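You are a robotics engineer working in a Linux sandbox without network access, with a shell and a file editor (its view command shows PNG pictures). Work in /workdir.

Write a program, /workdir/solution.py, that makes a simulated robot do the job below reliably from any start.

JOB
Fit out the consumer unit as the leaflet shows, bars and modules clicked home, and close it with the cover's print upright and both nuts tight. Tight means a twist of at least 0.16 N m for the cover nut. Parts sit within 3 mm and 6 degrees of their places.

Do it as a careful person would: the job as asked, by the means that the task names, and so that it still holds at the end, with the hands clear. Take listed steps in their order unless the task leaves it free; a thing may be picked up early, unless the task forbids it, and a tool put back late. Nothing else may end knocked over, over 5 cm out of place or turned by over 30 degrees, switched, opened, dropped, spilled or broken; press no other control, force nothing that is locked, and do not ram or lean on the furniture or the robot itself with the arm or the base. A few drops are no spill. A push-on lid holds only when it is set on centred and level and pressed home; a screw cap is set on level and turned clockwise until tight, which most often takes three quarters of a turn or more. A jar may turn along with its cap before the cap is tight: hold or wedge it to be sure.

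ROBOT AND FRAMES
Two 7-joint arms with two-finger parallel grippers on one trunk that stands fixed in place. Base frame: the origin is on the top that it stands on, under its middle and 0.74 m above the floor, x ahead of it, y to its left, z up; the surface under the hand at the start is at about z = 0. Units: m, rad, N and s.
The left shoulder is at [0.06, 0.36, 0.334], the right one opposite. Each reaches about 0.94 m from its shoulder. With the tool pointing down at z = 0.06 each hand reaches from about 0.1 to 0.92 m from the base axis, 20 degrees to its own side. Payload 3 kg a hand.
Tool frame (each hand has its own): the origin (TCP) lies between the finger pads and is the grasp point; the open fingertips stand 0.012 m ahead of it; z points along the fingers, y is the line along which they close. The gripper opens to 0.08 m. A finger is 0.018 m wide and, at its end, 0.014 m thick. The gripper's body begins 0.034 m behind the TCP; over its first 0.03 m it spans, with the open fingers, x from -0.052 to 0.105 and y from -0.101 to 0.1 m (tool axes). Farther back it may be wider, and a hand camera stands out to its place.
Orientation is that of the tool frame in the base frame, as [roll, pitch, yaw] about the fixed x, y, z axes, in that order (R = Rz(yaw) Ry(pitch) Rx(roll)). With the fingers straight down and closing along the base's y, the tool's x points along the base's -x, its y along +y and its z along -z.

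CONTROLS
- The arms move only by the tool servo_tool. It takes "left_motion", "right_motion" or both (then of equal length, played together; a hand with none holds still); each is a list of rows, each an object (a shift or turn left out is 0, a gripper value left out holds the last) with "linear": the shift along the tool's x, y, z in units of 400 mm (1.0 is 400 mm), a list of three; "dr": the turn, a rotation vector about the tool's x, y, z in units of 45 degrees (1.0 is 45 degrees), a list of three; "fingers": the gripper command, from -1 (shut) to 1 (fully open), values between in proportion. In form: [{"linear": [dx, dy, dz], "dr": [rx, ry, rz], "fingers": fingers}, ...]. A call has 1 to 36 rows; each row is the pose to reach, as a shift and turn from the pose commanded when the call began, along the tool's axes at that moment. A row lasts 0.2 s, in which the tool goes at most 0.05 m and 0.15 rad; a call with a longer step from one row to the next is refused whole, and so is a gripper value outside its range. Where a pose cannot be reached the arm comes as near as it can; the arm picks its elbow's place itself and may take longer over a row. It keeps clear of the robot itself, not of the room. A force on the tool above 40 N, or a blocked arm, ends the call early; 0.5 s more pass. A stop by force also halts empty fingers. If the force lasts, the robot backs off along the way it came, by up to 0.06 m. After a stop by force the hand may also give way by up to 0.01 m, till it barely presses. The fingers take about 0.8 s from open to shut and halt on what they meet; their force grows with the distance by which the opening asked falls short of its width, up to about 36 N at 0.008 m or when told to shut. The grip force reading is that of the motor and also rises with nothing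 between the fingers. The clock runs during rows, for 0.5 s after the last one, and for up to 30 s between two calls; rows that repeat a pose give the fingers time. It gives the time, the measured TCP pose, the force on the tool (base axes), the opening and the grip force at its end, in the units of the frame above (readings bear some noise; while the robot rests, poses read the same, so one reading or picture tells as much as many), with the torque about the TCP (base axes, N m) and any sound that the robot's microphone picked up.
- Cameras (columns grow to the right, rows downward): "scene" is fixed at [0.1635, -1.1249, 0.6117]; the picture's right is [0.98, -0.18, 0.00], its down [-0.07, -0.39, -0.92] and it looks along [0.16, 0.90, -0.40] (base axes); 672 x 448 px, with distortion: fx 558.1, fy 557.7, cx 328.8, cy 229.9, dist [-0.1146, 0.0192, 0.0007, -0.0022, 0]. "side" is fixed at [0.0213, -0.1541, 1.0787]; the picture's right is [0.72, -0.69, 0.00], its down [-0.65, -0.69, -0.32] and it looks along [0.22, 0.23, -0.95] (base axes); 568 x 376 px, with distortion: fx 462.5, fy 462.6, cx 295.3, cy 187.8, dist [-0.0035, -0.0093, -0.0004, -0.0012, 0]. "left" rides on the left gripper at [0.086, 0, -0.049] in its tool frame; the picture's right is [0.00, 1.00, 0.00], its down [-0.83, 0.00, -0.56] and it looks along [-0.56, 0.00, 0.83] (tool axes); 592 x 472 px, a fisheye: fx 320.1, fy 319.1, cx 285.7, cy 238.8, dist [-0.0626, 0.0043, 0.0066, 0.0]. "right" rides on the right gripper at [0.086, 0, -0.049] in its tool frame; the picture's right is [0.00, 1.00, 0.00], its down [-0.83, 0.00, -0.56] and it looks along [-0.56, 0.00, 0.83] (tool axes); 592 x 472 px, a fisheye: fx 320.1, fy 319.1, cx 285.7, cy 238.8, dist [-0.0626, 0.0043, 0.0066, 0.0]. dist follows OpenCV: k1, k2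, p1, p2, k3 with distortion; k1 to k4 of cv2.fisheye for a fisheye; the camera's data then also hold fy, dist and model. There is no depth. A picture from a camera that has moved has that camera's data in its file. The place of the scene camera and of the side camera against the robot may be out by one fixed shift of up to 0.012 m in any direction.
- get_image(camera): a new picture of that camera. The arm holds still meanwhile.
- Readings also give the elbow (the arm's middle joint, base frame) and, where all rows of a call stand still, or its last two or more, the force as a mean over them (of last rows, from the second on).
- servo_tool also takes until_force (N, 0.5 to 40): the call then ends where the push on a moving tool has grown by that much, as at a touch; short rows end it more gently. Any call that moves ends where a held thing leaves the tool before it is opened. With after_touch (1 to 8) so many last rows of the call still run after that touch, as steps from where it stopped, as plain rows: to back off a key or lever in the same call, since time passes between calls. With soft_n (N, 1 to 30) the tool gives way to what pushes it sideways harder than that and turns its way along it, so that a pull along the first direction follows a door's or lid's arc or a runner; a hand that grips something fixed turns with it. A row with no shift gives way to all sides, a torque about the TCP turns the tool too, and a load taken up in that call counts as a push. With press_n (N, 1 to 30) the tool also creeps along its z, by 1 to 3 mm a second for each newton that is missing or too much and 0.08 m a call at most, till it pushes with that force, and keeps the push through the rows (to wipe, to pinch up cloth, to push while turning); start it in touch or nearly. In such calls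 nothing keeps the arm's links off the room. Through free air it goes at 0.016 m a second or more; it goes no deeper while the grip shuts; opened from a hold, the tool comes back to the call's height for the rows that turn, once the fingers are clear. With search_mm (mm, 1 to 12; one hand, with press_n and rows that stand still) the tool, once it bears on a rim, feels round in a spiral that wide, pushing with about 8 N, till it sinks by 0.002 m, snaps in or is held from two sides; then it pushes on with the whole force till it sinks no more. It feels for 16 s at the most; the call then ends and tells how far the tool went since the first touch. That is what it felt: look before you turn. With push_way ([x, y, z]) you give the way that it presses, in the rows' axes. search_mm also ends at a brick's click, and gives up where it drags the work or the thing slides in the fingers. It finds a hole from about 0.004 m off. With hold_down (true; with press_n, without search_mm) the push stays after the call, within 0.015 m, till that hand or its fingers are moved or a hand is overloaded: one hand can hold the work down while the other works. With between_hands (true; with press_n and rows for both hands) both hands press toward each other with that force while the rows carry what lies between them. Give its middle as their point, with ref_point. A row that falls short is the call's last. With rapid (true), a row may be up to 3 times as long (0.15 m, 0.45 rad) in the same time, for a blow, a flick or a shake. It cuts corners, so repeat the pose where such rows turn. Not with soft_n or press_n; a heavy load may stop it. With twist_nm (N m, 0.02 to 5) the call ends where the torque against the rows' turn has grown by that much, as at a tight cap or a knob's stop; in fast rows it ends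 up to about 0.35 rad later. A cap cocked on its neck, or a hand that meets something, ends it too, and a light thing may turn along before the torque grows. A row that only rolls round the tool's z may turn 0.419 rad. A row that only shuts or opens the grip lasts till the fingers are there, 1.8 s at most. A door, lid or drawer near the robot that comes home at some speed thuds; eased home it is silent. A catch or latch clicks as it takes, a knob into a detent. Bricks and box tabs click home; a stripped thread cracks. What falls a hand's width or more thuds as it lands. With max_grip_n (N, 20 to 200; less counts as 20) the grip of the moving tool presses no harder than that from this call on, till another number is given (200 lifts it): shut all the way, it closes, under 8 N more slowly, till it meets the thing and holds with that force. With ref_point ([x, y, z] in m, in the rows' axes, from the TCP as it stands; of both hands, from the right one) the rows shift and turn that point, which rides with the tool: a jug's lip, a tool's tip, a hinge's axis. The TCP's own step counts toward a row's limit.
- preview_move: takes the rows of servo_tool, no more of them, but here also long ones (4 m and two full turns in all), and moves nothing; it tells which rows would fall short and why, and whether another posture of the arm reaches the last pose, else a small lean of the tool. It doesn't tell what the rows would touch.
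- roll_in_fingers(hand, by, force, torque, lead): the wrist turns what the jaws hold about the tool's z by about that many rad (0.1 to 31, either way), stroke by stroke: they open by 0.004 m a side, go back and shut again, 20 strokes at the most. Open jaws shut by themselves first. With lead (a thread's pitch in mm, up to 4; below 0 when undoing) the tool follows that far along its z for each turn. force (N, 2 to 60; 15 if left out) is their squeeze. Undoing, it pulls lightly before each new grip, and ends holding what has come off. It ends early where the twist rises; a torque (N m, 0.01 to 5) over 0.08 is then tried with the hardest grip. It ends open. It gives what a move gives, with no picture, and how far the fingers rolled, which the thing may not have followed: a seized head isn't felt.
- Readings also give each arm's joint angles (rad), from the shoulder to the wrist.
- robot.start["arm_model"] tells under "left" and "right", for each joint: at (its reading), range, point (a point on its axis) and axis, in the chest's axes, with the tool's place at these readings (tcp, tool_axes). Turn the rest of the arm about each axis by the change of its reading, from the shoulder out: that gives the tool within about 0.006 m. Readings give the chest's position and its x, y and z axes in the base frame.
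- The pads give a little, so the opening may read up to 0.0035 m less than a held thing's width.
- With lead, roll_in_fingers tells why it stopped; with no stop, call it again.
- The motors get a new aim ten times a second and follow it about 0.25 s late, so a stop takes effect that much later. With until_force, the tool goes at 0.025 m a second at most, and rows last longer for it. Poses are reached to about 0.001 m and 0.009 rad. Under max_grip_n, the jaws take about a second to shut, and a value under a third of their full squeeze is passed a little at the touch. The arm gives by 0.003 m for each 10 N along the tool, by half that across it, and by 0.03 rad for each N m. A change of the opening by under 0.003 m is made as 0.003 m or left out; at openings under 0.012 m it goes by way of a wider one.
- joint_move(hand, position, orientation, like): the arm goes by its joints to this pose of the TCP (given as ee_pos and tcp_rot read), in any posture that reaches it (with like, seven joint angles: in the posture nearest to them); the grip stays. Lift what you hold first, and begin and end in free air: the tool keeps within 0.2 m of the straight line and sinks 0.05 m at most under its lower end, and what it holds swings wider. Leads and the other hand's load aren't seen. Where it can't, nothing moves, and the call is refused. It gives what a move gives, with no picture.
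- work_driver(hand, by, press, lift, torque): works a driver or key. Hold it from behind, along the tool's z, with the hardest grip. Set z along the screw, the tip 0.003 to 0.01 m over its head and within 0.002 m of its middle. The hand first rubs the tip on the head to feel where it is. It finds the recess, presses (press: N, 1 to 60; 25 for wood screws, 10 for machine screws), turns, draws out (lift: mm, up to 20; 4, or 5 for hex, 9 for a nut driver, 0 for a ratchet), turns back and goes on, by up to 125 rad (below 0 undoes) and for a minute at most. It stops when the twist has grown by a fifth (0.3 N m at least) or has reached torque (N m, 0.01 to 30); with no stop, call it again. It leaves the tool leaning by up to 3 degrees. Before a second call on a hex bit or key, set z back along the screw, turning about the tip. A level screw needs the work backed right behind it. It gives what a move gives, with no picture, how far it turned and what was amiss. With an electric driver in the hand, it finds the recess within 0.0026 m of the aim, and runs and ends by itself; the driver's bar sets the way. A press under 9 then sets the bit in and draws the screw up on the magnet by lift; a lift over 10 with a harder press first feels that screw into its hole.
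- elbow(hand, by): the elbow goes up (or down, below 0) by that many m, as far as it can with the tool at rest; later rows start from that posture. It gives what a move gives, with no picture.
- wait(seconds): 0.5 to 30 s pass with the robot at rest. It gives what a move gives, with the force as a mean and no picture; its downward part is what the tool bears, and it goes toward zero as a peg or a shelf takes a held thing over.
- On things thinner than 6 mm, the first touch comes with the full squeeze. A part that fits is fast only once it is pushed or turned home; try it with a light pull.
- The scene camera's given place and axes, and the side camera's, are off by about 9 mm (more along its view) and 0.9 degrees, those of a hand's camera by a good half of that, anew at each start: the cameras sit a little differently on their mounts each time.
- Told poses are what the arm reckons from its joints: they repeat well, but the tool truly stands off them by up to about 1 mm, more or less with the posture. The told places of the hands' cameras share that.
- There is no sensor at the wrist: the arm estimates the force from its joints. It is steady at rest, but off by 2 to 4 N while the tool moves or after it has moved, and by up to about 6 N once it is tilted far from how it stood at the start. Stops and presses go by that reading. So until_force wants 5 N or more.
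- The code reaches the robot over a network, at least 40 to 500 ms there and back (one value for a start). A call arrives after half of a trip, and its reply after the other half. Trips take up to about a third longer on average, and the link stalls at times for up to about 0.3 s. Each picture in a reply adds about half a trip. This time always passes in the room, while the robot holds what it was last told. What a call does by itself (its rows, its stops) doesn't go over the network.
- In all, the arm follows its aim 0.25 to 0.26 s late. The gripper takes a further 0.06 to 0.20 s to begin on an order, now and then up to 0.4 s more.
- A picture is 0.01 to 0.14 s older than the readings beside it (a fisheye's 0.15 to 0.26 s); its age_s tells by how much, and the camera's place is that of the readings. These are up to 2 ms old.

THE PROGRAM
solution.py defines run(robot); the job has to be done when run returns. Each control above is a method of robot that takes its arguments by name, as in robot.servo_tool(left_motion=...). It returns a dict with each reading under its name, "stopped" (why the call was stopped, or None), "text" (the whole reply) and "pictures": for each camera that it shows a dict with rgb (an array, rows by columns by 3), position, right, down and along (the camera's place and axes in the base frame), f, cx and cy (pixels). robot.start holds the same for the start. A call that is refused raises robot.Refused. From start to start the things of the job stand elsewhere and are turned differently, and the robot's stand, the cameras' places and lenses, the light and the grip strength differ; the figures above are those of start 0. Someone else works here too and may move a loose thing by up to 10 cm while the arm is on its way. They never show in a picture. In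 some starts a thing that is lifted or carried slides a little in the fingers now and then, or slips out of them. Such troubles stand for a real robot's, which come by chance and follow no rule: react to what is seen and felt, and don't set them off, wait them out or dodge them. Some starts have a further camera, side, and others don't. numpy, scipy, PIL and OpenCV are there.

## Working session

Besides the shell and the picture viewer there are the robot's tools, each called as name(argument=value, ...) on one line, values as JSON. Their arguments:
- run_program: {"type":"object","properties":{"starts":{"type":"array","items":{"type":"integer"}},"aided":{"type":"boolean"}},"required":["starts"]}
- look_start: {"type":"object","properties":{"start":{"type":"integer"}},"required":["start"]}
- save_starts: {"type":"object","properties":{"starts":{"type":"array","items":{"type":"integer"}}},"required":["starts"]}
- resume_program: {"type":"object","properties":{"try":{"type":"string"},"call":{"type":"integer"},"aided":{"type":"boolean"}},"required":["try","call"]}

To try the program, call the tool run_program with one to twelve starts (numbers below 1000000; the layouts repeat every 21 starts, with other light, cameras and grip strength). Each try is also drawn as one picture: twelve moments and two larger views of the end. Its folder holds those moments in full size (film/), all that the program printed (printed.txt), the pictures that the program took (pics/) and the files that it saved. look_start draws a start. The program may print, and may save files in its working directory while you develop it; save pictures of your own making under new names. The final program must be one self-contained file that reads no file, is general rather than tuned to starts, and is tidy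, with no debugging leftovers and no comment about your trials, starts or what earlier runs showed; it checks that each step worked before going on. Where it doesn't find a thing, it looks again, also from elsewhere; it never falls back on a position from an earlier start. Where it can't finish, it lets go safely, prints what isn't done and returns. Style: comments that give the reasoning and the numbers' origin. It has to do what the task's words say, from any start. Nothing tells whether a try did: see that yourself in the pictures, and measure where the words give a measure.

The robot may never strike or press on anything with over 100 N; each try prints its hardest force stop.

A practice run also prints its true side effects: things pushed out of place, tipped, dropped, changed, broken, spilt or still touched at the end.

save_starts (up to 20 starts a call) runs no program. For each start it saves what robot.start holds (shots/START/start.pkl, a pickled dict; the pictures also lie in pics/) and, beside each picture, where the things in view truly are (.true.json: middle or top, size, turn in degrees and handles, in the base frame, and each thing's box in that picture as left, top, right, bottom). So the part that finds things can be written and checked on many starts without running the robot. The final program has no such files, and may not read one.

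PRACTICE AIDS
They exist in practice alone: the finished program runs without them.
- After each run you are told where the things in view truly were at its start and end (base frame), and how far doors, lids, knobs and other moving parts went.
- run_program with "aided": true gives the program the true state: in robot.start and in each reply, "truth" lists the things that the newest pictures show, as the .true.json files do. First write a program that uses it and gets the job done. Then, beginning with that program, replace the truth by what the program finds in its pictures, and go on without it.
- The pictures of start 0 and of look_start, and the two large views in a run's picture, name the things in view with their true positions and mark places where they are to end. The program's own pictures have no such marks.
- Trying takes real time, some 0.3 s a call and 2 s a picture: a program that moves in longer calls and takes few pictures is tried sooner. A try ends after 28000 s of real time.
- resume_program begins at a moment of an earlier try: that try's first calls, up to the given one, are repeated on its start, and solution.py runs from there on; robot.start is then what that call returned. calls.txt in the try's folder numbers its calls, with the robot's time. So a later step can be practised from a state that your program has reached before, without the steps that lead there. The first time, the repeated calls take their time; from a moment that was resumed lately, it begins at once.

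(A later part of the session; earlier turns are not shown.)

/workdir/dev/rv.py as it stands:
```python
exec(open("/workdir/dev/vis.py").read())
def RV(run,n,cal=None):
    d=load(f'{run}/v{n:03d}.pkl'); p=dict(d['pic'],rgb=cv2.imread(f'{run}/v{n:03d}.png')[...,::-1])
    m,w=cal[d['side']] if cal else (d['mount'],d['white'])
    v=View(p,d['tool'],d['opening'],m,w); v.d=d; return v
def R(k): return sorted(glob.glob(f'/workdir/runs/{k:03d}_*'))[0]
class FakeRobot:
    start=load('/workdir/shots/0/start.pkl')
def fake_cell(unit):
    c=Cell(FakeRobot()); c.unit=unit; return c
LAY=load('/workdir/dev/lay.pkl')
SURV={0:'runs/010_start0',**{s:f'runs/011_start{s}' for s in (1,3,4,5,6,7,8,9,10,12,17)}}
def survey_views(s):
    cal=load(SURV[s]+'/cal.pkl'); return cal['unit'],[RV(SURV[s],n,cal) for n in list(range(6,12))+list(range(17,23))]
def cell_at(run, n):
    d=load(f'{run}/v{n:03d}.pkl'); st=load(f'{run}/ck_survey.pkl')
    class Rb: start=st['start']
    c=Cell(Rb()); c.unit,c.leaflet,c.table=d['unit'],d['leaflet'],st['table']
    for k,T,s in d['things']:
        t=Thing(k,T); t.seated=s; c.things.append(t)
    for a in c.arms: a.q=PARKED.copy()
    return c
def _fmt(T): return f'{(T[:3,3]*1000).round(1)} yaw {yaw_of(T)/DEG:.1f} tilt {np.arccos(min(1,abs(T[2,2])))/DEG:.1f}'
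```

```bash
cd /workdir; cat src/j_handle.py
```

```text
# ---------------------------------------------------------------- taking, carrying and putting down

def sight(arm, thing):
    """Measure a thing on the table afresh, and see that its neighbours are still there. If too little of it shows from
    where the arm stands, the arm looks round it and comes back."""
    cell, view, posture = arm.cell, arm.look(), arm.q
    views = [view]
    if thing.kind != 'cover' and sample(view.clear, view.project(thing.shape.wire(thing.T)[None, :, :3])).mean() < 0.7:
        views += look_round(arm, apply(thing.T, thing.shape.centre), 0.24)
        arm.travel(posture)
    for other in [t for t in cell.loose() if np.linalg.norm(t.T[:2, 3] - thing.T[:2, 3]) < 0.13]:
        scene = cell.scene(without=other)
        edges = Edges(view, other.shape, other.T, scene)
        if other is thing or (len(edges.points) > 40 and edges.support(other.T[None], 3)[0] < 0.3):
            # A long thing also fits fairly well when it has moved along its length, so the search is widened once.
            first = refine(views, other.shape, other.T, scene, span=6)
            T, support = max(first, refine(views, other.shape, first[0], scene, span=18), key=lambda found: found[1])
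            debug(f'sight {other.kind} {support:.2f}', inv(other.T) @ T)
            if support > (0.5 if other is thing else 0.3):
                other.T = T if other is thing else other.T
            else:
                cell.lose(other)
                raise Trouble(f'the {other.kind} is no longer in its place')
    if identify(cell, views, thing):
        raise Trouble('a module is not what it seemed from afar')


def check_load(arm):
    if arm.opening < arm.width - 4 * MM:
        raise Trouble(f'the {arm.load.kind} has slipped out of the fingers')


def pick(choice, thing):
    """False if it turns out that the hand cannot get there that way. A grasp that fails is not tried again."""
    arm, grasp, planned = choice.arm, choice.grasp, thing.T @ choice.grasp.G
    arm.take_over()
    try:
        arm.travel(choice.posture)
    except NoWay:
        arm.failures.append(planned)
        return False
    if arm.opening < 0.055:
        arm.grip(0.06)
    sight(arm, thing)
    T, way = thing.T @ grasp.G, (choice.above - planned)[:3, 3]
    above, near = moved(T, way), moved(T, way / way[2] * 0.04)
    arm.failures.append(T)
    room = hand_gap([T, near], grasp.opening, arm.cell.solids(without=thing)).min()
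    if room < 0.0005 or not arm.reaches([above, near, T]):
        return False
    arm.move(above, opening=grasp.opening)
    arm.move(near, step=0.015)
    touched = arm.go(T, step=0.005, until_force=TOUCH)
    blocked = touched and np.linalg.norm((arm.tool - T)[:3, 3]) > 2.5 * MM
    if not blocked:
        if touched:
            arm.go(raised(arm.aim, 0.7 * MM))
        arm.grip(SHUT)
    if blocked or not -4 * MM < arm.opening - grasp.width < 2.5 * MM:
        arm.grip(grasp.opening)
        arm.go(above)
        arm.cell.lose(thing)
        raise Trouble(f'the fingers did not close on the {thing.kind} as they should')
    arm.failures.pop()
    # The jaws centre and align the thing; along the pads it stays where it was, however far off the hand has stopped.
    arm.load, arm.held, arm.width = thing, moved(grasp.held, (inv(arm.tool) @ T)[:3, 3] * [1, 0, 1]), arm.opening
    if thing.fallen:  # it may be caught on something
        arm.go(moved(arm.tool, way / way[2] * 0.012), step=0.002)
    arm.move(above, step=0.015)
    check_load(arm)
    return True


def locate_unit(cell, view):
    """The unit as this camera sees it now, so that the camera's and the arm's own errors cancel."""
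    fixed = cell.clipped()
    shape = Shape(np.concatenate([SHAPES['unit'].rows] + [t.shape.shifted((inv(cell.unit) @ t.T)[:3, 3]) for t in fixed]))
    others = [(t.shape, t.T) for t in cell.things if t not in fixed]
    unit, support = fit([view], shape, cell.unit, others, [0.0015] * 3 + [0.004] * 3, (4, 3, 2, 1.5))
    debug(f'unit {support:.2f}', inv(cell.unit) @ unit)
    return unit if support > 0.6 else cell.unit


def observe(arm):
    """From one picture: how the load sits in the fingers, and where the unit is."""
    cell, thing, view = arm.cell, arm.load, arm.look()
    check_load(arm)
    others, T = cell.scene(without=thing), arm.tool @ arm.held
    # Flat pads leave a thing free only to slide between them and to turn about their common axis.
    slides = grid(x=np.arange(-9, 9.1, 1.5), z=np.arange(-6, 12.1, 1.5), pitch=range(-16, 17, 4))
    slid = scan([view], thing.shape, T, others, slides, 3, arm.tool)
    slid, slid_support = fit([view], thing.shape, T, others, (0.003, 0.0005, 0.003, 0.005, 0.04, 0.005),
                             (4, 3, 2, 1.5), arm.tool, slid)
    T, support = fit([view], thing.shape, T, others, (0.0004, 0.0003, 0.0004, 0.003, 0.005, 0.003), (3, 2, 1.5), arm.tool)
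    debug(f'held {thing.kind} {support:.2f}', inv(arm.tool) @ T @ inv(arm.held))
    debug(f'slid {thing.kind} {slid_support:.2f}', inv(arm.tool) @ slid @ inv(arm.held))
    if slid_support > support + 0.08:
        T, support = slid, slid_support
    if support < 0.45 and len(Edges(view, thing.shape, T, others).points) >= 8:  # over its own colour nothing shows
        raise Trouble(f'the {thing.kind} does not sit in the fingers as it should')
    arm.held, thing.T = inv(arm.tool) @ T, T
    return locate_unit(cell, view)


def carry(arm, goals):
    """Bring the load above the one of some equal goals that suits the arm, and return that."""
    way = delivery(arm, arm.load, arm.held, arm.width, goals, margin=-0.002)
    if way is None:
        raise Trouble(f'the {arm.side} arm cannot bring the {arm.load.kind} there in this grasp')
    # Between the unit and the leaflet there is no room for a hand, so things from back there go round in front.
    behind = (inv(arm.cell.unit) @ arm.aim @ arm.held)[1, 3]
    if behind > 0.09:
        front = moved(arm.aim, -(behind + 0.03) * arm.cell.unit[:3, 1])
        q = arm.chain.follow(arm.chain.follow(arm.q, front), front)
        if arm.spare(q[None], arm.burden())[0] > 0:
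            arm.travel(q)
    arm.travel(way[1])
    check_load(arm)
    return way[3]


def let_go(arm, opening):
    """Take the weight off, open, and rise till the hand is above everything."""
    arm.go(arm.tool)
    arm.load.T = arm.tool @ arm.held
    arm.grip(opening)
    arm.load = None
    withdraw(arm)


def withdraw(arm):
    """Straight up until the hand and its load are above everything."""
    T, q = arm.aim, arm.q
    for _ in range(12):
        if box_gap(arm.chain.body(q[None], arm.burden())[-1], arm.cell.heaps())[0] > TRAVEL_GAP + 0.003:
            break
        T = raised(T, 0.015)
        q = arm.chain.follow(q, T)
    if T is not arm.aim:
        arm.go(T, step=0.015)


def put_down(arm, spot):
    thing = arm.load
    carry(arm, [spot])
    T = spot @ inv(arm.held)
    arm.move(raised(T, 0.03), step=0.015)
    arm.touch(raised(T, -0.003), 0.003)
    check_load(arm)
    let_go(arm, arm.width + 12 * MM)
    thing.T, thing.tries = spot, 0


def free_spots(arm, thing, grasp, rest, away=None):
    """Yields clear places, best first, where an arm can set a thing down in a resting pose; not near `away`."""
    cell = arm.cell
    solids, plain, outline = cell.solids(without=thing), grasps(thing.kind)[0], thing.shape.wire(rest)[::3]
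    spots, border = [], min(np.linalg.norm(outline[:, :2], axis=1).max(), 0.08)
    for x, y in itertools.product(np.arange(0.15, 0.5, 0.025), np.arange(-0.5, 0.5, 0.025)):
        inside = cv2.pointPolygonTest(cell.table, (float(x), float(y)), True)
        near = [s for s in solids if np.linalg.norm(s[0][:2, 3] - (x, y)) < np.linalg.norm(s[1]) + 0.2]
        if inside < border or box_gap(balls([(x / MM, y / MM, 10, 18)]), near[1:]) < 0:
            continue
        if away is not None and np.linalg.norm(away.T[:2, 3] - (x, y)) < 0.14 + thing.shape.radius / 2:
            continue
        poses = np.array([flat(x, y, yaw_of(cell.unit) + yaw) for yaw in np.arange(-180, 180, 30) * DEG])
        room = box_gap(carry_balls(poses[:, :3, :3], poses[:, :3, 3], outline), near[1:])
        poses = poses @ rest
        fits = (room > 0.014) & (hand_gap(poses @ inv(grasp.held), grasp.width + 12 * MM, near[1:]) > 0.003)
        if rest[2, 2] > 0.9:
            fits &= hand_gap(poses @ plain.G, plain.opening, near) > 0.002
        from_bases = min([np.hypot(x, y)] + [np.linalg.norm(arm.chain.shoulder[:2] - (x, y)) for arm in cell.arms])
        # Best are roomy places away from the mast and the arms' bases that need a short trip and little turning.
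        spots += [(min(r, 0.05) + 0.3 * min(from_bases, 0.28) - 0.03 * np.linalg.norm(thing.T[:2, 3] - (x, y))
                   - 0.008 * np.linalg.norm(untwist(inv(thing.T) @ T)[3:]), T) for r, T in zip(room[fits], poses[fits])]
    ranked, turns = [T for _, T in sorted(spots, key=lambda s: -s[0])], collections.defaultdict(itertools.count)
    # After the very best, all directions take turns, since a thing can be taken again only in some of them.
    ranked[24:] = sorted(ranked[24:], key=lambda T: next(turns[T[:3, :3].tobytes()]))
    for T in ranked[:400]:
        if delivery(arm, thing, grasp.held, grasp.width + 7 * MM, [T], margin=0.001):
            yield T


def onward(cell, thing, spots, goal, limit=np.inf):
    """Of some places for a thing, the one from which it best goes on to its goal, or else one where it can be taken
    at less cost than `limit`."""
    for target, most in ((goal, 22), (goal, 35), (goal, 65), (None, min(50, limit))):
        for T in spots:
            if choose(cell, thing, T, target, limit=most):
                return T
    return None


def set_aside(arm, goal):
    """Put down whatever the hand holds, the right way up if it can."""
    cell, thing = arm.cell, arm.load
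    grasp = Grasp(0, inv(arm.held), arm.width, arm.width)
    homes = [T for t in cell.things if t.kind == 'holder' and thing.kind == 'comb' for T in twins('comb', t.T)]
    home = delivery(arm, thing, arm.held, arm.width, homes)
    if home:
        return put_down(arm, home[3])
    for left, _, rest in resting_poses(thing.kind):
        spots = list(itertools.islice(free_spots(arm, thing, grasp, rest), 12))
        if spots:
            best = None if left else onward(cell, thing, spots, goal)
            return put_down(arm, spots[0] if best is None else best)
    raise Trouble(f'there is no room to put the {thing.kind} down')


def turning_plan(cell, thing, T, most=2, tries=10):
    """(choice, places) for turning a thing at T so that the turnings then left can be done too; None if there is no way."""
    for choice, left, rest in itertools.islice(turnings(cell, thing, T, most), tries):
        spots = free_spots(choice.arm, thing, choice.grasp, rest)
        spots = (S for S in itertools.islice(spots, 0, 60, 3)
                 if not left or turning_plan(cell, thing, laid_flat(thing.shape, S), left - 1, 2))
        spots = list(itertools.islice(spots, 1 if left else None))
        if spots:
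            return choice, spots
    return None


def stand_up(cell, thing, goal):
    """Bring a fallen thing one turning nearer to standing, or one that stands to a roomier place. False if no hand can."""
    plan = turning_plan(cell, thing, thing.T)
    if plan:
        choice, spots = plan
        best = onward(cell, thing, spots, goal) if len(spots) > 1 else None
        debug(f'turn {thing.kind} {choice.arm.side} cost {choice.cost:.0f} w {choice.grasp.width:.3f} {_fmt(thing.T @ choice.grasp.G)} -> {_fmt(spots[0] @ choice.grasp.G)}')
        if pick(choice, thing):
            put_down(choice.arm, spots[0] if best is None else best)
            if thing.kind in MODULES or face_of(thing.shape, thing.T) is None:
                cell.lose(thing)  # only a new look tells which module it is, or how a slanted thing has settled
    return bool(plan)


def tow_plans(cell, thing, goal):
    def useful(T):
        return turning_plan(cell, thing, T, tries=3) if thing.fallen else choose(cell, thing, T, goal, limit=65)

    return itertools.islice(glide_plans(cell, thing, useful), 0, 60, 3)


def tow(cell, thing, goal):
    """Draw a thing out of a corner with the fingertips. False if no hand can."""
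    for arm, G, (_, posture, above), path in tow_plans(cell, thing, goal):
        arm.take_over()
        arm.failures.append(path[0] @ G)  # if the thing does not come along, another hold is tried
        arm.travel(posture)
        sight(arm, thing)
        tools, above = thing.T @ inv(path[0]) @ path @ G, thing.T @ inv(path[0]) @ above
        debug(f'tow {arm.side} {_fmt(tools[0])} -> {_fmt(tools[-1])}')
        if not arm.reaches([above, *tools]):
            continue
        way = (above - tools[0])[:3, 3] / (above - tools[0])[2, 3]
        arm.move(above, opening=SHUT)
        arm.move(moved(tools[0], 0.012 * way), step=0.015)
        arm.move(raised(tools[0], 0.005), step=0.004)
        arm.touch(raised(tools[0], -0.004), 0.001)
        # One more millimetre adds about 4 N, so that the fingertips stay on through the arm's small errors.
        sink = arm.tool[2, 3] - tools[0][2, 3] - MM
        arm.play([raised(T, sink) for T in tools], until_force=25)
        thing.T = laid_flat(thing.shape, arm.tool @ inv(G))
        withdraw(arm)
        if thing.fallen or thing.kind not in BARS:
            cell.lose(thing)
        return True
    return False


def shift(cell, thing, goal):
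    """Stand a thing in a better place; if no hand can get at it, a neighbour that is in the way. False if neither works."""
    def in_the_way(other):
        cell.things.remove(other)
        way = next(turnings(cell, thing, thing.T), None) if thing.fallen else choose(cell, thing, thing.T)
        cell.things.append(other)
        return way

    near = [t for t in cell.loose() if t is not thing and not t.fallen and t.kind != 'comb'
            and np.linalg.norm(t.T[:2, 3] - thing.T[:2, 3]) < 0.13 + t.shape.radius / 2]
    for mover in itertools.chain([] if thing.fallen else [thing], filter(in_the_way, near)):
        choice = choose(cell, mover, mover.T)
        if not choice:
            continue
        upright = resting_poses(mover.kind)[0][2]
        if mover is thing:
            spots = itertools.islice(free_spots(choice.arm, mover, choice.grasp, upright), 12)
            spot = onward(cell, thing, list(spots), goal, choice.cost - 10)
        else:
            spot = next(free_spots(choice.arm, mover, choice.grasp, upright, away=thing), None)
        if spot is not None:
            debug(f'shift {mover.kind} {choice.arm.side} cost {choice.cost:.0f} {_fmt(mover.T @ choice.grasp.G)} {_fmt(spot)}')
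            if pick(choice, mover):
                put_down(choice.arm, spot)
            return True
    return False


def fetch(cell, kind):
    """Take a thing of this kind so that it can go to its goal. First all that has fallen is stood up, from the top
    down; and if no thing can be taken so, one is moved to a better place."""
    goal = cell.goals[kind]
    for _ in range(14):
        find_again(cell, kind)
        fallen = sorted((t for t in cell.things if t.fallen), key=lambda t: -apply(t.T, t.shape.centre)[2])
        if any(stand_up(cell, t, cell.goals[t.kind]) for t in fallen):
            continue
        things = cell.loose(kind)
        choices = [(None if t.fallen else choose(cell, t, t.T, goal, 65), t) for t in things]
        choice, thing = min(choices, key=lambda c: c[0].cost if c[0] else np.inf, default=(None, None))
        if choice:
            debug(f'choice {choice.arm.side} cost {choice.cost:.0f} q {choice.posture.round(1)} {_fmt(thing.T @ choice.grasp.G)}')
            if pick(choice, thing):
                return choice.arm
        elif thing and kind in BARS and not thing.fallen and tow(cell, thing, goal):
            continue
        elif not any(way(cell, t, goal) for way in (shift, stand_up, tow) for t in things):
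            break
    for arm in cell.arms:
        arm.failures.clear()  # with nothing else left, they get another chance
    for thing in cell.loose(kind):
        cell.lose(thing)  # and a new look may show that it does not lie as it seemed to
    raise Trouble(f'no hand can get at the {kind}')
```

```bash
cd /workdir; cat src/k_seat.py src/l_close.py src/y_run.py; cat dev/mk.sh dev/m2.py dev/m5.py; nproc
```

```text
# ---------------------------------------------------------------- setting parts in

def at(x, y, z):
    return pose(np.array([x, y, z]) * MM)


def press(arm, wanted):
    """Push down from a touch until one more catch holds, or `wanted` in all. False if 30 N are not enough.

    The arm gives 3 to 5 mm for each 10 N and stops by itself at 40 N.
    """
    arm.go(arm.tool)  # a neighbour that was pushed out of its catch snaps back now, and must not be counted
    idle, wanted = arm.force, min(wanted, arm.cell.clicks + 1)
    for _ in range(14):
        # A pressing arm also bends sideways; its aim follows, or friction would take up the push.
        push = arm.force - idle
        step = -2 * MM if push[2] < 20 else -1.2 * MM
        deeper = moved(arm.aim, np.r_[0.15 * MM * push[:2], step])
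        if arm.cell.clicks >= wanted or push[2] > 30 or arm.go(deeper, step=0.003):
            break
    return arm.cell.clicks >= wanted


def fingertips_on(arm, T):
    """Set the open fingertips down on something at the tool pose T in the unit. Returns that pose as it was seen."""
    cell, opening = arm.cell, 0.06
    ways = [(access(arm, cell.unit @ P, opening, cell.solids(), np.zeros((1, 4)), -0.002, True), P)
            for P in (T, T @ flat(0, 0, np.pi))]
    if not any(way for way, _ in ways):
        raise NoWay(f'the {arm.side} hand cannot get there')
    way, T = min((w for w in ways if w[0]), key=lambda w: w[0][0])
    arm.take_over()
    arm.grip(opening)
    arm.travel(way[1])
    T = locate_unit(cell, arm.look()) @ T
    arm.move(raised(T, 0.025), step=0.015)
    arm.touch(raised(T, -0.004), 0.002)
    return T


def press_again(cell):
    """While a catch is open, press one part after another, the newest first: modules on their shoulders, bars on top."""
    wanted = len(cell.clipped())
    for thing in sorted(cell.clipped(), key=lambda t: (t.kind in BARS, t.T[1, 3])):
        top, yaw = (22, 90 * DEG) if thing.kind in BARS else (SHOULDER, 0)
        for arm in cell.arms[::-1] if cell.clicks < wanted else ():
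            with contextlib.suppress(NoWay):
                fingertips_on(arm, inv(cell.unit) @ thing.T @ pose((0, 0, (top + 12) * MM), downward(yaw)))
                press(arm, wanted)
                withdraw(arm)
                break
    if cell.clicks < wanted:
        print('All parts have been pressed again, but one click is still missing.')
    cell.clicks = wanted


def line_up(arm, place, entry, lead=np.eye(4)):
    """Bring the load to 5 mm above its guides, which start `entry` above its place. Returns that place as now seen."""
    cell = arm.cell
    place = inv(cell.unit) @ carry(arm, twins(arm.load.kind, cell.unit @ place))
    T = observe(arm) @ lead @ place @ inv(arm.held)
    if not arm.reaches([raised(T, entry + 0.02), raised(T, -0.008)]):
        raise Trouble(f'the {arm.side} arm cannot get down to the place of the {arm.load.kind}')
    arm.move(pose((*T[:2, 3], arm.aim[2, 3]), T[:3, :3]))
    arm.move(raised(T, entry + 0.025), step=0.005, until_force=2 * TOUCH)
    arm.move(raised(T, entry + 0.005), step=0.005, until_force=TOUCH + 4)
    return observe(arm) @ place


def home_in(arm, goal, height, points):
    """Bring some points of the load `height` above where they are at its goal, to within 0.3 mm sideways.

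    The joints stick, so the tool stops up to 1 mm beside its aim, but much alike each time it comes down from above.
    Returns the goal to aim at.
    """
    aim = goal
    for _ in range(6):
        arm.move(raised(aim, height + 0.006) @ inv(arm.held), step=0.005)
        arm.move(raised(aim, height) @ inv(arm.held), step=0.002)
        reached = raised(arm.tool @ arm.held, -height)
        debug('home', inv(goal) @ reached)
        if np.abs(apply(reached, points) - apply(goal, points))[:, :2].max() < 0.3 * MM:
            break
        aim = aim @ twist(0.7 * untwist(inv(reached) @ goal))
    return aim


def feel_down(arm, goal, entry, sunk, tries, points=None):
    """Lower the load to within `sunk` of its goal. If it lands on a rim, try again beside that, by `tries` in mm.
    Where there is little play, `points` are those of the load that must come down exactly."""
    for dx, dy in tries:
        aim = moved(goal, arm.cell.unit[:3, :3] @ (dx * MM, dy * MM, 0))
        if points:
            aim = home_in(arm, aim, entry + 0.002, points)
        else:
            arm.move(raised(aim, entry + 0.002) @ inv(arm.held), step=0.004)
        T = aim @ inv(arm.held)
        arm.touch(raised(T, -0.001), 0.002)
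        check_load(arm)
        debug(f'touch {dx} {dy}', inv(goal) @ arm.tool @ arm.held)
        if arm.tool[2, 3] - T[2, 3] < sunk:
            return
        arm.move(pose((*arm.aim[:2, 3], T[2, 3] + entry + 0.002), T[:3, :3]), step=0.004)
    raise Trouble(f'the {arm.load.kind} does not go in')


ROUND = [(0, 0), (0, 0.8), (0, -0.8), (1.2, 0), (-1.2, 0), (1.2, 1.2), (-1.2, -1.2), (1.2, -1.2), (-1.2, 1.2)]


def click_home(arm, place):
    thing = arm.load
    if not press(arm, len(arm.cell.clipped()) + 1):
        raise Trouble(f'the {thing.kind} does not click')
    let_go(arm, arm.width + RELEASE + MM)
    thing.T, thing.seated = arm.cell.unit @ place, True


def fit_bar(arm, place):
    """The pocket's rim is 3 mm high and leaves 1 mm all round. The camera places a bar least well along its length."""
    goal, along = line_up(arm, place, 0.003), [(x, 0) for x in (0, 1.3, -1.3, 2.6, -2.6, 4, -4)]
    sunk = 0.003 if arm.load.tries else 0.002  # where the height leaves a doubt, the click decides
    feel_down(arm, goal, 0.003, sunk, along + ROUND[1:3], [(-0.04, 0, 0), (0.04, 0, 0)])
    click_home(arm, place)


def fit_module(arm, place):
    """Down beside the row, then along the rail to its place; the catch takes within about 1.5 mm of that.

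    If it has not clicked before, the module goes on till the tool lags behind its aim, at its neighbour.
    """
    goal, left = line_up(arm, place, 0.0055, at(4, 0, 0)), -arm.cell.unit[:3, 0]
    feel_down(arm, goal, 0.0055, 0.004, [(2.5, dy) for dy in (0, 0.8, -0.8, 1.6, -1.6)])
    arm.go(raised(arm.tool, 0.7 * MM))
    for _ in range(10):
        gap, lag = np.array([goal - arm.tool @ arm.held, arm.aim - arm.tool])[:, :3, 3] @ left / MM
        if gap < (-2 if arm.load.tries else 0.2) or lag > 1.5:
            break
        arm.go(moved(arm.aim, max(gap - lag - 0.8, 0.5) * MM * left), step=0.0007)
    debug(f'beside lag {lag:.1f}', inv(goal) @ arm.tool @ arm.held)
    click_home(arm, place)


def placed(arm, thing, place):
    """Whether a picture shows a thing in its place, to within 2 mm."""
    cell, view = arm.cell, arm.look()
    thing.T = cell.unit @ place
    goal = locate_unit(cell, view) @ place
    T, support = fit([view], thing.shape, goal, cell.scene(without=thing), [0.002] * 3 + [0.02] * 3, (4, 3, 2, 1.5))
    debug(f'placed {support:.2f}', inv(goal) @ T)
    return support > 0.5 and np.linalg.norm((T - goal)[:3, 3]) < 2 * MM


def confirm(arm, thing, place):
    thing.seated = placed(arm, thing, place)
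    if not thing.seated:
        arm.cell.lose(thing)
        raise Trouble(f'the {thing.kind} is not down in its place')


def fit_inlet(arm, place):
    """An inlet slides down over the wall by its own weight; nothing clicks."""
    thing, goal = arm.load, line_up(arm, place, 0.024)
    feel_down(arm, goal, 0.024, 0.012, ROUND, [(-0.014, 0, 0), (0.014, 0, 0)])
    let_go(arm, arm.width + 8 * MM)
    confirm(arm, thing, place)


# ---------------------------------------------------------------- comb, cover and nuts

COMB_SEAT = at(0, SLOT_Y, RAIL_SEAT + SHOULDER - TOOTH)
TIGHT = 0.16  # N m, from the job


def dip_comb(arm, hover):
    """A finger does not fit between the comb and the modules' noses, so the comb cannot be held till it is in.
    Held aslant, its far tooth reaches 6 mm into its slot. That guides the other teeth as the comb drops."""
    cell = arm.cell
    hover = inv(cell.unit) @ carry(arm, twins('comb', cell.unit @ hover))
    above = arm.aim
    arm.move(moved(above, -0.095 * cell.unit[:3, 1]))  # grey on grey does not show, so it is measured over the wood
    observe(arm)
    arm.move(above)
    arm.move(raised(cell.unit @ hover @ inv(arm.held), 0.012), step=0.015)
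    unit = locate_unit(cell, arm.look())
    end = np.sign(inv(arm.held)[0, 3])
    far = at(-54 * end, 0, 0)
    # Swinging down about the slot's rim draws the tooth's tip 0.5 mm outward.
    along = 0.5 * end + (0, 1.3, -1.3)[arm.load.tries % 3]
    goal = unit @ hover @ at(along, 0, 0) @ far @ pose(R=turn(1, -end * DIP * DEG)) @ inv(far)
    tips = apply(inv(unit) @ goal @ inv(arm.held), [(-0.009, 0, 0.012), (0.009, 0, 0.012)])[:, 2].min()
    T = home_in(arm, raised(goal, (RAIL_SEAT + NOSE + 1) * MM - tips), 0.009, far[None, :3, 3]) @ inv(arm.held)
    lever = np.cross((T @ arm.held @ far - T)[:3, 3], UP)

    def borne():
        """The upward push on the far tooth, from the force and, less exactly, from the torque."""
        return 0.7 * arm.force[2] + 0.3 * arm.torque @ lever / (lever @ lever)

    def beside(*offset):
        return moved(T, unit[:3, :3] @ offset * MM)

    # The tooth has 0.85 mm of play. Weaving from side to side, it also finds its slot from twice as far.
    weave = [(0, 7), (0, 5.5), (0, 4.5), (1, 4.2), (1.8, 4), (0.6, 3.7),
             (-0.6, 3.4), (-1.8, 3), (-0.6, 2.6), (0, 2), (0, 1), (0, 0)]
    idle = borne()
    blocked = arm.play([beside(0, y, z) for y, z in weave], until_force=TOUCH + 4)
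    # On top of a module the tooth bears about 3.5 N, at which the comb turns in the fingers. Then it is slid about.
    for x, y in () if blocked else ((1.8, 0), (-1.8, 0), (0, 1.5), (0, -1.5), (3.3, 0), (-3.3, 0), (0, 0)):
        check_load(arm)
        debug(f'comb borne {borne() - idle:.1f} {arm.force} {arm.torque}', inv(T) @ arm.tool)
        if borne() - idle < 1.7:
            return
        arm.go(beside(x, y, 0), step=0.001)
    raise Trouble('the comb does not find its slots')


def press_comb(arm, comb):
    """The fingertips tell by their height whether the comb is down; if it is not, they work it in."""
    cell = arm.cell
    comb.T = cell.unit @ COMB_SEAT
    T = fingertips_on(arm, COMB_SEAT @ pose((0, 0.003, 0.033), downward(90 * DEG)))
    debug('touch', inv(T) @ arm.tool)
    if arm.tool[2, 3] > T[2, 3] + 2 * MM:
        arm.go(arm.aim, press_n=12, search_mm=3)
        debug('searched', inv(T) @ arm.tool)
    comb.seated = abs(arm.tool[2, 3] - T[2, 3]) < 2 * MM
    arm.go(arm.tool)
    withdraw(arm)
    if not comb.seated:
        cell.lose(comb)
        raise Trouble('the comb is not down in its slots')


def fit_comb(arm, hover):
    comb = arm.load
    dip_comb(arm, hover)
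    let_go(arm, 0.013)
    press_comb(arm, comb)


def comb_at_slots(cell):
    """The comb, if it has fallen so that its teeth are at their slots."""
    for comb in cell.loose('comb'):
        T = inv(cell.unit @ COMB_SEAT) @ comb.T
        if T[2, 2] > 0.85 and np.abs(T[:2, 3]).max() < 8 * MM:
            return comb
    return None


def fit_cover(arm, place):
    """The window leaves 0.7 mm round the modules' noses, the holes 1 mm round the studs."""
    cover, goal = arm.load, line_up(arm, place, 0.016)
    feel_down(arm, goal, 0.013, 0.003, ROUND[:1], [(side * STUD_X * MM, 0, COVER_TOP * MM) for side in (-1, 1)])
    let_go(arm, 0.024)
    confirm(arm, cover, place)


def roll(arm, T, **options):
    """From the tool pose T, roll the nut in the fingers. True if its twist has risen to the torque asked for."""
    arm.move(pose(arm.aim[:3, 3], T[:3, :3]))
    arm.move(T, step=0.004)
    arm.cell.call('roll_in_fingers', hand=arm.side, **options)
    arm.aim = arm.tool
    debug(f'rolled {options} {_fmt(arm.tool)} {arm.opening}')
    if arm.opening < 0.015:
        arm.grip(0.03)
        raise Trouble('the nut is no longer between the fingers')
    return 'twist' in (arm.cell.stopped or '')


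def tighten(arm, hub):
    """Short strokes with the hardest grip, each over one of the knurl's twelve corners, to half as much again as is asked.
    If the jaws ride over the corners before that, they take hold deeper, for which there is room across the row."""
    across = yaw_of(arm.tool) + wrap(yaw_of(arm.cell.unit) - yaw_of(arm.tool), np.pi)
    for deeper, share in ((0, 1.5), (7, 1.5), (7, 1.3), (7, 1.1)):
        if roll(arm, pose(hub - deeper * MM * UP, downward(across + 0.3)), by=0.6, lead=0.1, force=60, torque=share * TIGHT):
            return True
    return False


def fit_nut(arm, place):
    """The stud's top 3.5 mm lead the nut in; its thread then takes about six turns of 1 mm."""
    cell, nut = arm.cell, arm.load
    goal = line_up(arm, place, 0.014)
    feel_down(arm, raised(goal, 0.006), 0.004, 0.0018, ROUND, [(0, 0, 0)])
    # The fingers sweep all round the stud, so their tips stay 2.5 mm above the modules' levers.
    hub = moved(goal, (RAIL_SEAT + LEVER + 2.5 + 12) * MM * UP - place[2, 3] * UP)[:3, 3]
    arm.load, nut.T = None, cell.unit @ place
    try:
        for turns in range(12):
            down = roll(arm, pose(hub, downward(yaw_of(arm.tool))), by=6.3, lead=1, torque=0.08)
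            if (down or turns > 6) and tighten(arm, hub):
                break
        else:
            raise Trouble('the nut does not get tight')
    except Trouble:
        cell.lose(nut)
        raise
    withdraw(arm)
    confirm(arm, nut, place)


# ---------------------------------------------------------------- the job

STEPS = ([(bar, fit_bar, at(side * POCKET_X, POCKET_Y, POCKET_SEAT)) for bar, side in zip(BARS, (-1, 1))]
         + [('inlet', fit_inlet, at(side * NOTCH_X, WALL_Y, NOTCH_SEAT)) for side in (-1, 1)]
         + [(colour, fit_module, at(x, 0, RAIL_SEAT)) for colour, x in ROW]
         + [('comb', fit_comb, raised(COMB_SEAT, 0.021)), ('cover', fit_cover, at(0, 0, WALL_TOP))]
         + [('nut', fit_nut, at(side * STUD_X, 0, WALL_TOP + COVER_TOP)) for side in (1, -1)])


def recover(cell):
    """After a trouble: note what has slipped away, and get the hands up."""
    for arm in cell.arms:
        cell.call('wait', seconds=0.5)
        arm.aim = arm.tool
        if arm.load is not None and arm.opening < arm.width - 4 * MM:
            arm.load.T = arm.tool
            cell.lose(arm.load)
            arm.load = None
        withdraw(arm)


def do_step(cell, index):
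    """One step, with new attempts as long as there is hope. What has twice failed to go in is put down and taken afresh."""
    kind, method, place = STEPS[index]
    cell.goals = {kind: cell.unit @ place for kind, _, place in STEPS + STEPS[:index:-1] + [STEPS[index]]}
    for attempt in range(20):
        try:
            arm = next((arm for arm in cell.arms if arm.load is not None), None)
            if arm and (arm.load.kind != kind or arm.load.tries % (3 if kind == 'comb' else 2) == 0):
                set_aside(arm, cell.goals[arm.load.kind])
                arm = None
            if not arm:
                find_again(cell, kind)
                press_again(cell)
                if attempt % 2 and comb_at_slots(cell):
                    return press_comb(cell.arms[attempt // 2 % 2], comb_at_slots(cell))
                arm = fetch(cell, kind)
            try:
                return method(arm, place)
            finally:
                if arm.load is not None:
                    arm.load.tries += 1
        except Trouble as trouble:
            print(f'{kind}: {trouble}')
            recover(cell)
    raise Hopeless(f'the {kind} could not be fitted')


def clear_hands(cell):
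    """Put down what a hand still holds, on the table if there is room or else gently where it is, and park both."""
    for arm in cell.arms:
        with contextlib.suppress(Trouble):
            recover(cell)
            if arm.load is not None:
                with contextlib.suppress(Trouble):
                    set_aside(arm, None)
            if arm.load is not None:
                arm.go(raised(arm.aim, -arm.aim[2, 3]), step=0.005, until_force=TOUCH)
                let_go(arm, arm.width + 12 * MM)
    for arm in cell.arms:
        with contextlib.suppress(Trouble):
            arm.park()


def run(robot):
    cell, done = Cell(robot), 0
    try:
        survey(cell)
        while done < len(STEPS):
            do_step(cell, done)
            done += 1
        print('The consumer unit is fitted out and closed, and both nuts are tight.')
    except (Trouble, Hopeless) as trouble:
        print(f'Stopped: {trouble}. Not fitted:', ', '.join(kind for kind, *_ in STEPS[done:]))
    finally:
        clear_hands(cell)
#!/bin/bash
# mk.sh main.py [checkpoint.pkl]
cd /workdir; cat src/[a-y]_*.py dev/hook.py "$1" > solution.py
if [ -n "$2" ]; then python3 -c "
import sys,base64,zlib,pickle
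b=open('$2','rb').read(); print('resume at call',pickle.loads(b)['n'],file=sys.stderr); print('STATE =',repr(base64.b64encode(zlib.compress(b)).decode()))" >> solution.py; fi
python3 -m py_compile solution.py
FIRST, LAST = 0, 99
def run(robot):
    global VERBOSE
    cell = begin(robot)
    try:
        if not STATE:
            survey(cell); checkpoint(cell, 'survey')
        elif not any(t.kind == 'holder' for t in cell.things):
            cell.things += [Thing('holder', t.T) for t in cell.things if t.kind == 'comb']
        VERBOSE = True
        for i, step in list(enumerate(STEPS))[sum(t.seated and t.kind != 'holder' for t in cell.things):LAST]:
            print('STEP', i, step[0])
            do_step(cell, i)
            checkpoint(cell, i)
        _print('done')
    except (Trouble, Hopeless) as t:
        _print('gave up', t)
    clear_hands(cell)
FIRST, LAST = 0, 16
def run(robot):
    global VERBOSE
    cell = begin(robot)
    try:
        if not STATE:
            survey(cell); checkpoint(cell, 'survey')
        elif not any(t.kind == 'holder' for t in cell.things):
            cell.things += [Thing('holder', t.T) for t in cell.things if t.kind == 'comb']
        VERBOSE = True
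        for i, step in list(enumerate(STEPS))[sum(t.seated and t.kind != 'holder' for t in cell.things):LAST]:
            print('STEP', i, step[0])
            do_step(cell, i)
            checkpoint(cell, i)
        _print('done')
    except (Trouble, Hopeless) as t:
        _print('gave up', t)
    clear_hands(cell)
2
```

```bash
cd /workdir; cat dev/hook.py; cat dev/t50.py; cat dev/sum.sh; dev/mk.sh dev/m5.py runs/050_start425/ck_a.pkl; (timeout 1500 python3 dev/t50.py 3 7 9 > /tmp/t50.out 2>&1 &)
```

```text
# ================================================================ development aids
import pickle, time, base64, zlib
np.set_printoptions(precision=4, suppress=True, linewidth=200)
_LOG = open('log.txt', 'w'); _print = print
def print(*a, **k): _print(*a, **k, file=_LOG, flush=True)
_N = {'call': 0, 'view': 0, 'clock': 0}
_look, _call = Arm.look, Cell.call
def _fmt(T): return f'{(T[:3,3]*1000).round(1)} yaw {yaw_of(T)/DEG:.1f} tilt {np.arccos(min(1,abs(T[2,2])))/DEG:.1f}'
def debug(text, T=None): print('   '+text, '' if T is None else ' '.join(f'{v:.1f}' if i<3 else f'{v:.0f}' for i,v in enumerate(untwist(T)*1000)))
def call(self, control, **a):
    try: r = _call(self, control, **a)
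    except Trouble as t: print('   !!', str(t)[:260]); raise
    _N['call'] += 1; _N['clock'] = r['clock']
    side = a.get('hand') or ('left' if 'left_motion' in a else 'right' if 'right_motion' in a else None)
    if side and ((VERBOSE and (control != 'joint_move' or VERBOSE > 1) and (VERBOSE > 1 or abs(getattr(self, side).force).max() > 5)) or r['stopped'] or r.get('heard')):
        arm = getattr(self, side)
        st = r['stopped'] or ''; st = 'touch' if 'changed by as much' in st else st.split('): ')[-1][:70]
        print(f"   [{r['clock']:.0f}] {control[:5]} {side[0]}", *(arm.tool[:3,3]*1000).round(1), 'F', *arm.force.round().astype(int), f'w{arm.opening*1000:.1f}', r.get('heard') or '', st)
    return r
def look(self):
    self.cell.call('wait', seconds=0.5)
    r = self.cell.listen(self.cell.robot.get_image(camera=self.side)); p = r['pictures'][self.side]
    v = View(p, self.tool, self.opening, self.mount, self.white); v.n = _N['view']; _N['view'] += 1
    q = {k: x for k, x in p.items() if k != 'rgb'}
    cv2.imwrite(f'v{v.n:03d}.png', p['rgb'][..., ::-1])
    c = self.cell
    pickle.dump(dict(pic=q, tool=self.tool, opening=self.opening, mount=self.mount, white=self.white, side=self.side, unit=c.unit, leaflet=c.leaflet, q=self.q, truth=r.get('truth'),
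                     things=[(t.kind, t.T, t.seated) for t in c.things], load=self.load and (self.load.kind, self.held)), open(f'v{v.n:03d}.pkl', 'wb'))
    if VERBOSE: print(f'   v{v.n}', end='')
    return v
Arm.look, Cell.call = look, call
VERBOSE = False
class Counted:
    def __init__(self, robot): self._r = robot; self.start = robot.start; self.Refused = robot.Refused; self.n = 0
    def __getattr__(self, k):
        f = getattr(self._r, k)
        def g(**a):
            r = f(**a); self.n += 1
            return r
        return g
def checkpoint(cell, name):
    st = dict(n=cell.robot.n, clicks=cell.clicks, unit=cell.unit, table=cell.table, leaflet=cell.leaflet, things=[{k: v for k, v in vars(t).items() if k != 'shape'} for t in cell.things], view=_N['view'],
              start={k: v for k, v in cell.robot.start.items() if k not in ('pictures', 'truth', 'text')},
              arms={a.side: dict({k: v for k, v in vars(a).items() if k not in ('cell', 'chain', 'load')}, load=None if a.load is None else cell.things.index(a.load)) for a in cell.arms})
    pickle.dump(st, open(f'ck_{name}.pkl', 'wb')); print(f'== checkpoint {name} after call {cell.robot.n} clock {_N["clock"]:.0f} cpu {time.process_time():.0f}')
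def begin(robot):
    robot = Counted(robot)
    if not STATE: return Cell(robot)
    st = pickle.loads(zlib.decompress(base64.b64decode(STATE))); robot.start = st['start']; robot.n = st['n']; _N['view'] = st['view']
    cell = Cell(robot); cell.unit, cell.table, cell.leaflet = st['unit'], st['table'], st.get('leaflet')
    for d in st['things']:
        t = Thing(d['kind'], d['T']); vars(t).update(d); cell.things.append(t)
    cell.clicks = st.get('clicks', len(cell.clipped()))
    for a in cell.arms:
        vars(a).update(st['arms'][a.side]); a.load = None if a.load is None else cell.things[a.load]
    if st.get('fresh'):
        cell.call('wait', seconds=0.5)
        for a in cell.arms: a.aim = a.tool
    return cell
STATE = ''
# dry run of the fetch planning over layouts
exec(open("dev/rv.py").read())
def pick(choice, thing):
    a=choice.arm; a.load,a.held,a.width=thing,choice.grasp.held,choice.grasp.width; line.append(f'{thing.kind[:3]}:{a.side[0]}{choice.cost:.0f}'); return True
def put_down(arm, spot):
    arm.load.T=spot; arm.load=None; line.append(f'->({spot[0,3]:.2f},{spot[1,3]:.2f},{yaw_of(spot)/DEG:.0f})')
def find_again(c,k): pass
def tow(cell, bar, goal):
    pl=next(glide_plans(cell,bar,goal),None)
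    if not pl: raise Trouble('no tow')
    bar.T=pl[-1][-1]; line.append(f'[tow {len(pl[-1])}]')
for s in map(int,sys.argv[1:]):
    L=LAY[s]; uy=[t for t in L if 'comb' in t['name']][0]['centre'][1]+0.27; U=flat(0.36,uy,-np.pi/2)
    c=fake_cell(U); c.things=[Thing(k,T) for k,T in truth_parts(L)]; c.things+=[Thing('holder',t.T) for t in c.things if t.kind=='comb']
    ps=[(0.477,uy-0.377),(0.585,uy-0.357)]; c.things+=[Thing('nut',flat(*p,0)) for p in ps]
    c.leaflet=flat(0.503,uy-0.015,(-1)**s*0.087)@LEANING; c.note_table(); line=[]; t0=time.time()
    c.things+=[]
    for i,(k,m,p) in enumerate(STEPS):
        c.goals = {kind: c.unit @ place for kind, _, place in STEPS + STEPS[:i:-1] + [STEPS[i]]}
        if not c.loose(k): line.append(k+'?'); continue
        try: a=fetch(c,k); t=a.load; a.load=None
        except Trouble as e: line.append(f'FAIL {e}'); t=c.loose(k)[0]
        t.T=U@(COMB_SEAT if k=='comb' else p); t.seated=True
    print(s,' '.join(line),round(time.time()-t0),'s',flush=True)
#!/bin/bash
for d in /workdir/runs/$1_*; do echo "== $(basename $d) snaps $(grep -o snap $d/log.txt | wc -l) pops $(grep -o pop $d/log.txt | wc -l)"
grep -n -e '^[a-zA-Z]' -e 'force.: 60' -e leaflet -e 'passed its' -e searched -e 'comb borne' -e '  turn ' -e 'blocked' $d/log.txt | grep -v -e STEP | sed 's/; the commanded pose.*//; s/stopped in row . //; s/the force on the tool passed its//; s/(the readings.*//' | cut -c1-${2:-150}; doneresume at call 887
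```

```bash
cd /workdir; pkill -f t50.py; sed -i 's/pl=next(glide_plans(cell,bar,goal),None)/pl=next(tow_plans(cell,bar,goal),None)/; s/if not pl: raise Trouble(.no tow.)/if not pl: return False/; s/line.append(f.\[tow {len(pl\[-1\])}\].)/line.append(f"[tow {len(pl[-1])}]"); return True/' dev/t50.py; sed -n 8,12p dev/t50.py; (timeout 1500 python3 dev/t50.py 3 7 9 > /tmp/t50.out 2>&1 &)
```

```text
def tow(cell, bar, goal):
    pl=next(tow_plans(cell,bar,goal),None)
    if not pl: return False
    bar.T=pl[-1][-1]; line.append(f"[tow {len(pl[-1])}]"); return True
for s in map(int,sys.argv[1:]):
```

resume_program(try="050_start425", call=887, aided=true)

```text
start 425: the program ran to its end; ended at 2126 s after 236 calls; force stops 0; side effects: none; picture: runs/053_start425/film.png
truly, at the start (base frame, m): cable inlet middle [0.231, -0.102, 0.012], turned -75.0 degrees; cable inlet middle [0.238, -0.186, 0.012], turned -95.0 degrees; comb busbar middle [0.485, -0.37, 0.015], turned -90.0 degrees; consumer unit cover middle [0.378, 0.26, 0.028], turned -89.0 degrees; neutral bar middle [0.174, 0.113, 0.011], turned -67.0 degrees; earth bar middle [0.225, 0.254, 0.011], turned -84.0 degrees; red main switch middle [0.377, -0.443, 0.037], turned -91.0 degrees; yellow trip switch middle [0.375, -0.313, 0.037], turned -94.0 degrees; purple marked breaker middle [0.265, -0.448, 0.037], turned -92.0 degrees; blue marked breaker middle [0.15, -0.178, 0.037], turned -85.0 degrees; blue marked breaker middle [0.27, -0.499, 0.037], turned -105.0 degrees; black marked breaker middle [0.238, -0.301, 0.037], turned -93.0 degrees; green marked breaker middle [0.165, -0.538, 0.037], turned -116.0 degrees; green marked breaker middle [0.258, -0.39, 0.037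], turned -85.0 degrees; stair timer module middle [0.383, -0.368, 0.035], turned -93.0 degrees; blank module middle [0.405, -0.503, 0.033], turned -72.0 degrees
truly, at the end (base frame, m): cable inlet middle [0.272, -0.16, 0.033], turned -90.0 degrees; cable inlet middle [0.271, -0.04, 0.033], turned -90.0 degrees; comb busbar middle [0.323, -0.099, 0.068], turned 90.0 degrees; consumer unit cover middle [0.378, 0.26, 0.028], turned -89.0 degrees; neutral bar middle [0.422, -0.04, 0.036], turned -90.0 degrees; earth bar middle [0.422, -0.16, 0.036], turned -90.0 degrees; red main switch middle [0.36, -0.001, 0.059], turned -90.0 degrees; yellow trip switch middle [0.36, -0.037, 0.059], turned -90.0 degrees; purple marked breaker middle [0.36, -0.064, 0.059], turned -90.0 degrees; blue marked breaker middle [0.36, -0.1, 0.06], turned -90.0 degrees; blue marked breaker middle [0.36, -0.082, 0.059], turned -90.0 degrees; black marked breaker middle [0.36, -0.118, 0.06], turned -90.0 degrees; green marked breaker middle [0.36, -0.154, 0.059], turned -90.0 degrees; green marked breaker middle [0.36, -0.136, 0.059], turned -90.0 degrees; stair timer module middle [0.36, -0.172, 0.058], turned -90.0 degrees; blank module middle [0.36, -0.19, 0.055], turned -90.0 degrees
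done
```

```bash
cd /workdir; cut -c1-170 runs/053_start425/log.txt | head -120; cat /tmp/t50.out
```

```text
STEP 15 comb
   v0   sight comb 0.19 -8.9 -3.8 -28.0 -26 262 -28
comb: the comb is no longer in its place
   v1   v2   v3   suspects 0.10 [ 0.36 -0.1   0.04] 0.36 [ 0.52 -0.24  0.01] 0.27 [ 0.52 -0.3   0.01] 
   v4   v5   v6   v7   v8   examine comb 1.59 0.84 [ 0.517 -0.255  0.004] [-0.01  1.    0.04] 
   v9   sight comb 0.83 -0.0 0.0 -0.5 -0 -3 -0
   tow right [ 510.5 -257.6   17.9] yaw -166.0 tilt 12.0 -> [ 509.9 -292.6   17.9] yaw -166.0 tilt 12.0 
   [1726] servo r 510.7 -258.2 20.0 F -1 0 0 w0.0  touch
   [1728] servo r 511.0 -257.3 20.1 F -1 1 1 w0.0  touch
   v10   v11   v12   suspects 0.10 [ 0.36 -0.1   0.04] 0.40 [ 0.52 -0.31  0.01] 0.30 [ 0.52 -0.24  0.01] 
   v13   v14   v15   v16   v17   examine comb 1.55 0.82 [ 0.516 -0.29   0.004] [-0.    1.    0.08] 
   v18   sight comb 0.79 0.3 -0.0 -0.1 -0 -12 -0
   tow right [ 522.5 -337.    22.4] yaw -137.2 tilt 20.0 -> [ 538.7 -463.7   22.4] yaw -137.2 tilt 20.0 
   [1824] servo r 522.9 -336.9 22.8 F 0 -1 2 w0.0  touch
   [1826] servo r 522.0 -336.6 22.7 F 0 -1 2 w0.0  touch
   v19   v20   v21   suspects 0.10 [ 0.36 -0.1   0.04] 0.40 [ 0.54 -0.4   0.01] 0.38 [ 0.54 -0.46  0.01] 
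   v22   v23   v24   v25   v26   examine comb 1.73 0.93 [ 0.535 -0.416  0.004] [-0.    1.   -0.08] 
   turn comb right cost 125 w 0.011 [ 536.4 -481.9   15.8] yaw 86.9 tilt 15.0 -> [ 405. -413.  128.] yaw 90.0 tilt 75.0 
   v27   sight comb 0.98 0.1 0.1 -0.4 -0 -4 -0
   [1936] servo r 410.6 -442.3 128.5 F -2 1 -1 w10.3  touch
   [1938] servo r 410.6 -442.2 128.5 F -3 0 -2 w10.3  touch
   choice right cost 27 q [-0.5  0.5  0.1  1.9  0.2  2.2  0.2] [ 413.4 -457.7  100. ] yaw 150.0 tilt 81.0 
   v28   v29   v30   v31   v32   v33   sight comb 0.90 0.0 0.2 0.1 -61 -0 0
comb: the right hand did not get where it was sent
comb: the right hand did not get where it was sent
comb: the right hand did not get where it was sent
   [2037] servo r 484.8 -408.2 29.6 F -1 0 0 w7.2  touch
   [2038] servo r 484.0 -408.1 29.6 F 0 -1 1 w7.2  touch
   choice right cost 21 q [-0.7  0.1  0.6  2.6  0.2  0.5  1.2] [ 484.1 -408.3   30.9] yaw 90.0 tilt 9.0 
   v34   sight comb 1.00 -0.4 0.1 -0.1 0 -0 -1
   v35   held comb 0.99 -0.1 0.0 0.0 -0 -0 0
   slid comb 1.00 -0.4 0.0 0.1 -0 0 0
   unit 0.89 0.1 0.4 -0.1 3 -1 0
   v36   unit 0.80 -0.2 -0.1 0.1 1 -1 -0
   home -0.6 -0.3 0.3 5 -4 -3
   home 0.4 0.3 -0.5 -5 -2 5
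   home 0.1 -0.3 0.1 -2 8 -4
   home -0.2 -0.1 -0.1 3 -2 -4
   comb borne 0.6 [-1.1  0.2 -0.7] [-0.05 -0.09  0.16] 0.2 0.6 0.3 1 1 -4
   v37   unit 0.87 -0.0 0.3 0.0 3 -0 1
   [2110] servo r 326.1 -99.7 90.1 F 0 0 0 w59.5  touch
   [2111] servo r 326.2 -99.7 90.0 F 0 -1 0 w59.5  touch
   touch -0.1 0.3 -0.6 -2 -1 3
== checkpoint 15 after call 1117 clock 2114 cpu 78
3 neu:r23 [tow 19] ear:r58 inl:l18 inl:r37 ->(0.20,0.15,-90) inl:r13 red:r16 yel:r12 pur:l24 blu:l15 blu:l37 ->(0.37,-0.30,-90) blu:l18 bla:l18 gre:l14 gre:r41 ->(0.27,-0.17,-90) gre:l15 ora:r13 bla:l19 blank? com:r20 cov:l14 nut:r9 nut:r11 32 s
7 neu:r22 [tow 6] [tow 7] ear:r57 inl:r11 inl:l31 red:r16 yel:r14 pur:l60 ->(0.27,-0.27,-90) pur:l19 blu:l22 blu:l34 ->(0.27,-0.27,-90) blu:l19 bla:l34 ->(0.35,-0.17,-120) bla:r10 gre:l15 gre:r57 ->(0.30,-0.20,-60) gre:l15 ora:r14 bla:r14 blank? com:r20 cov:l14 nut:r9 nut:r11 36 s
9 neu:r23 ear:l32 inl:l24 inl:l84 ->(0.20,-0.15,-90) inl:l13 red:r18 yel:l17 pur:r41 ->(0.40,-0.42,-90) pur:r15 blu:r75 ->(0.35,-0.32,-90) blu:l20 blu:r66 ->(0.35,-0.32,-90) blu:l20 bla:r72 ->(0.35,-0.32,-90) bla:l20 gre:r35 ->(0.40,-0.42,-90) gre:r15 gre:r72 ->(0.35,-0.32,-90) gre:l20 ora:r21 bla:r25 blank? com:r21 cov:l13 nut:r20 nut:r12 44 s
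```

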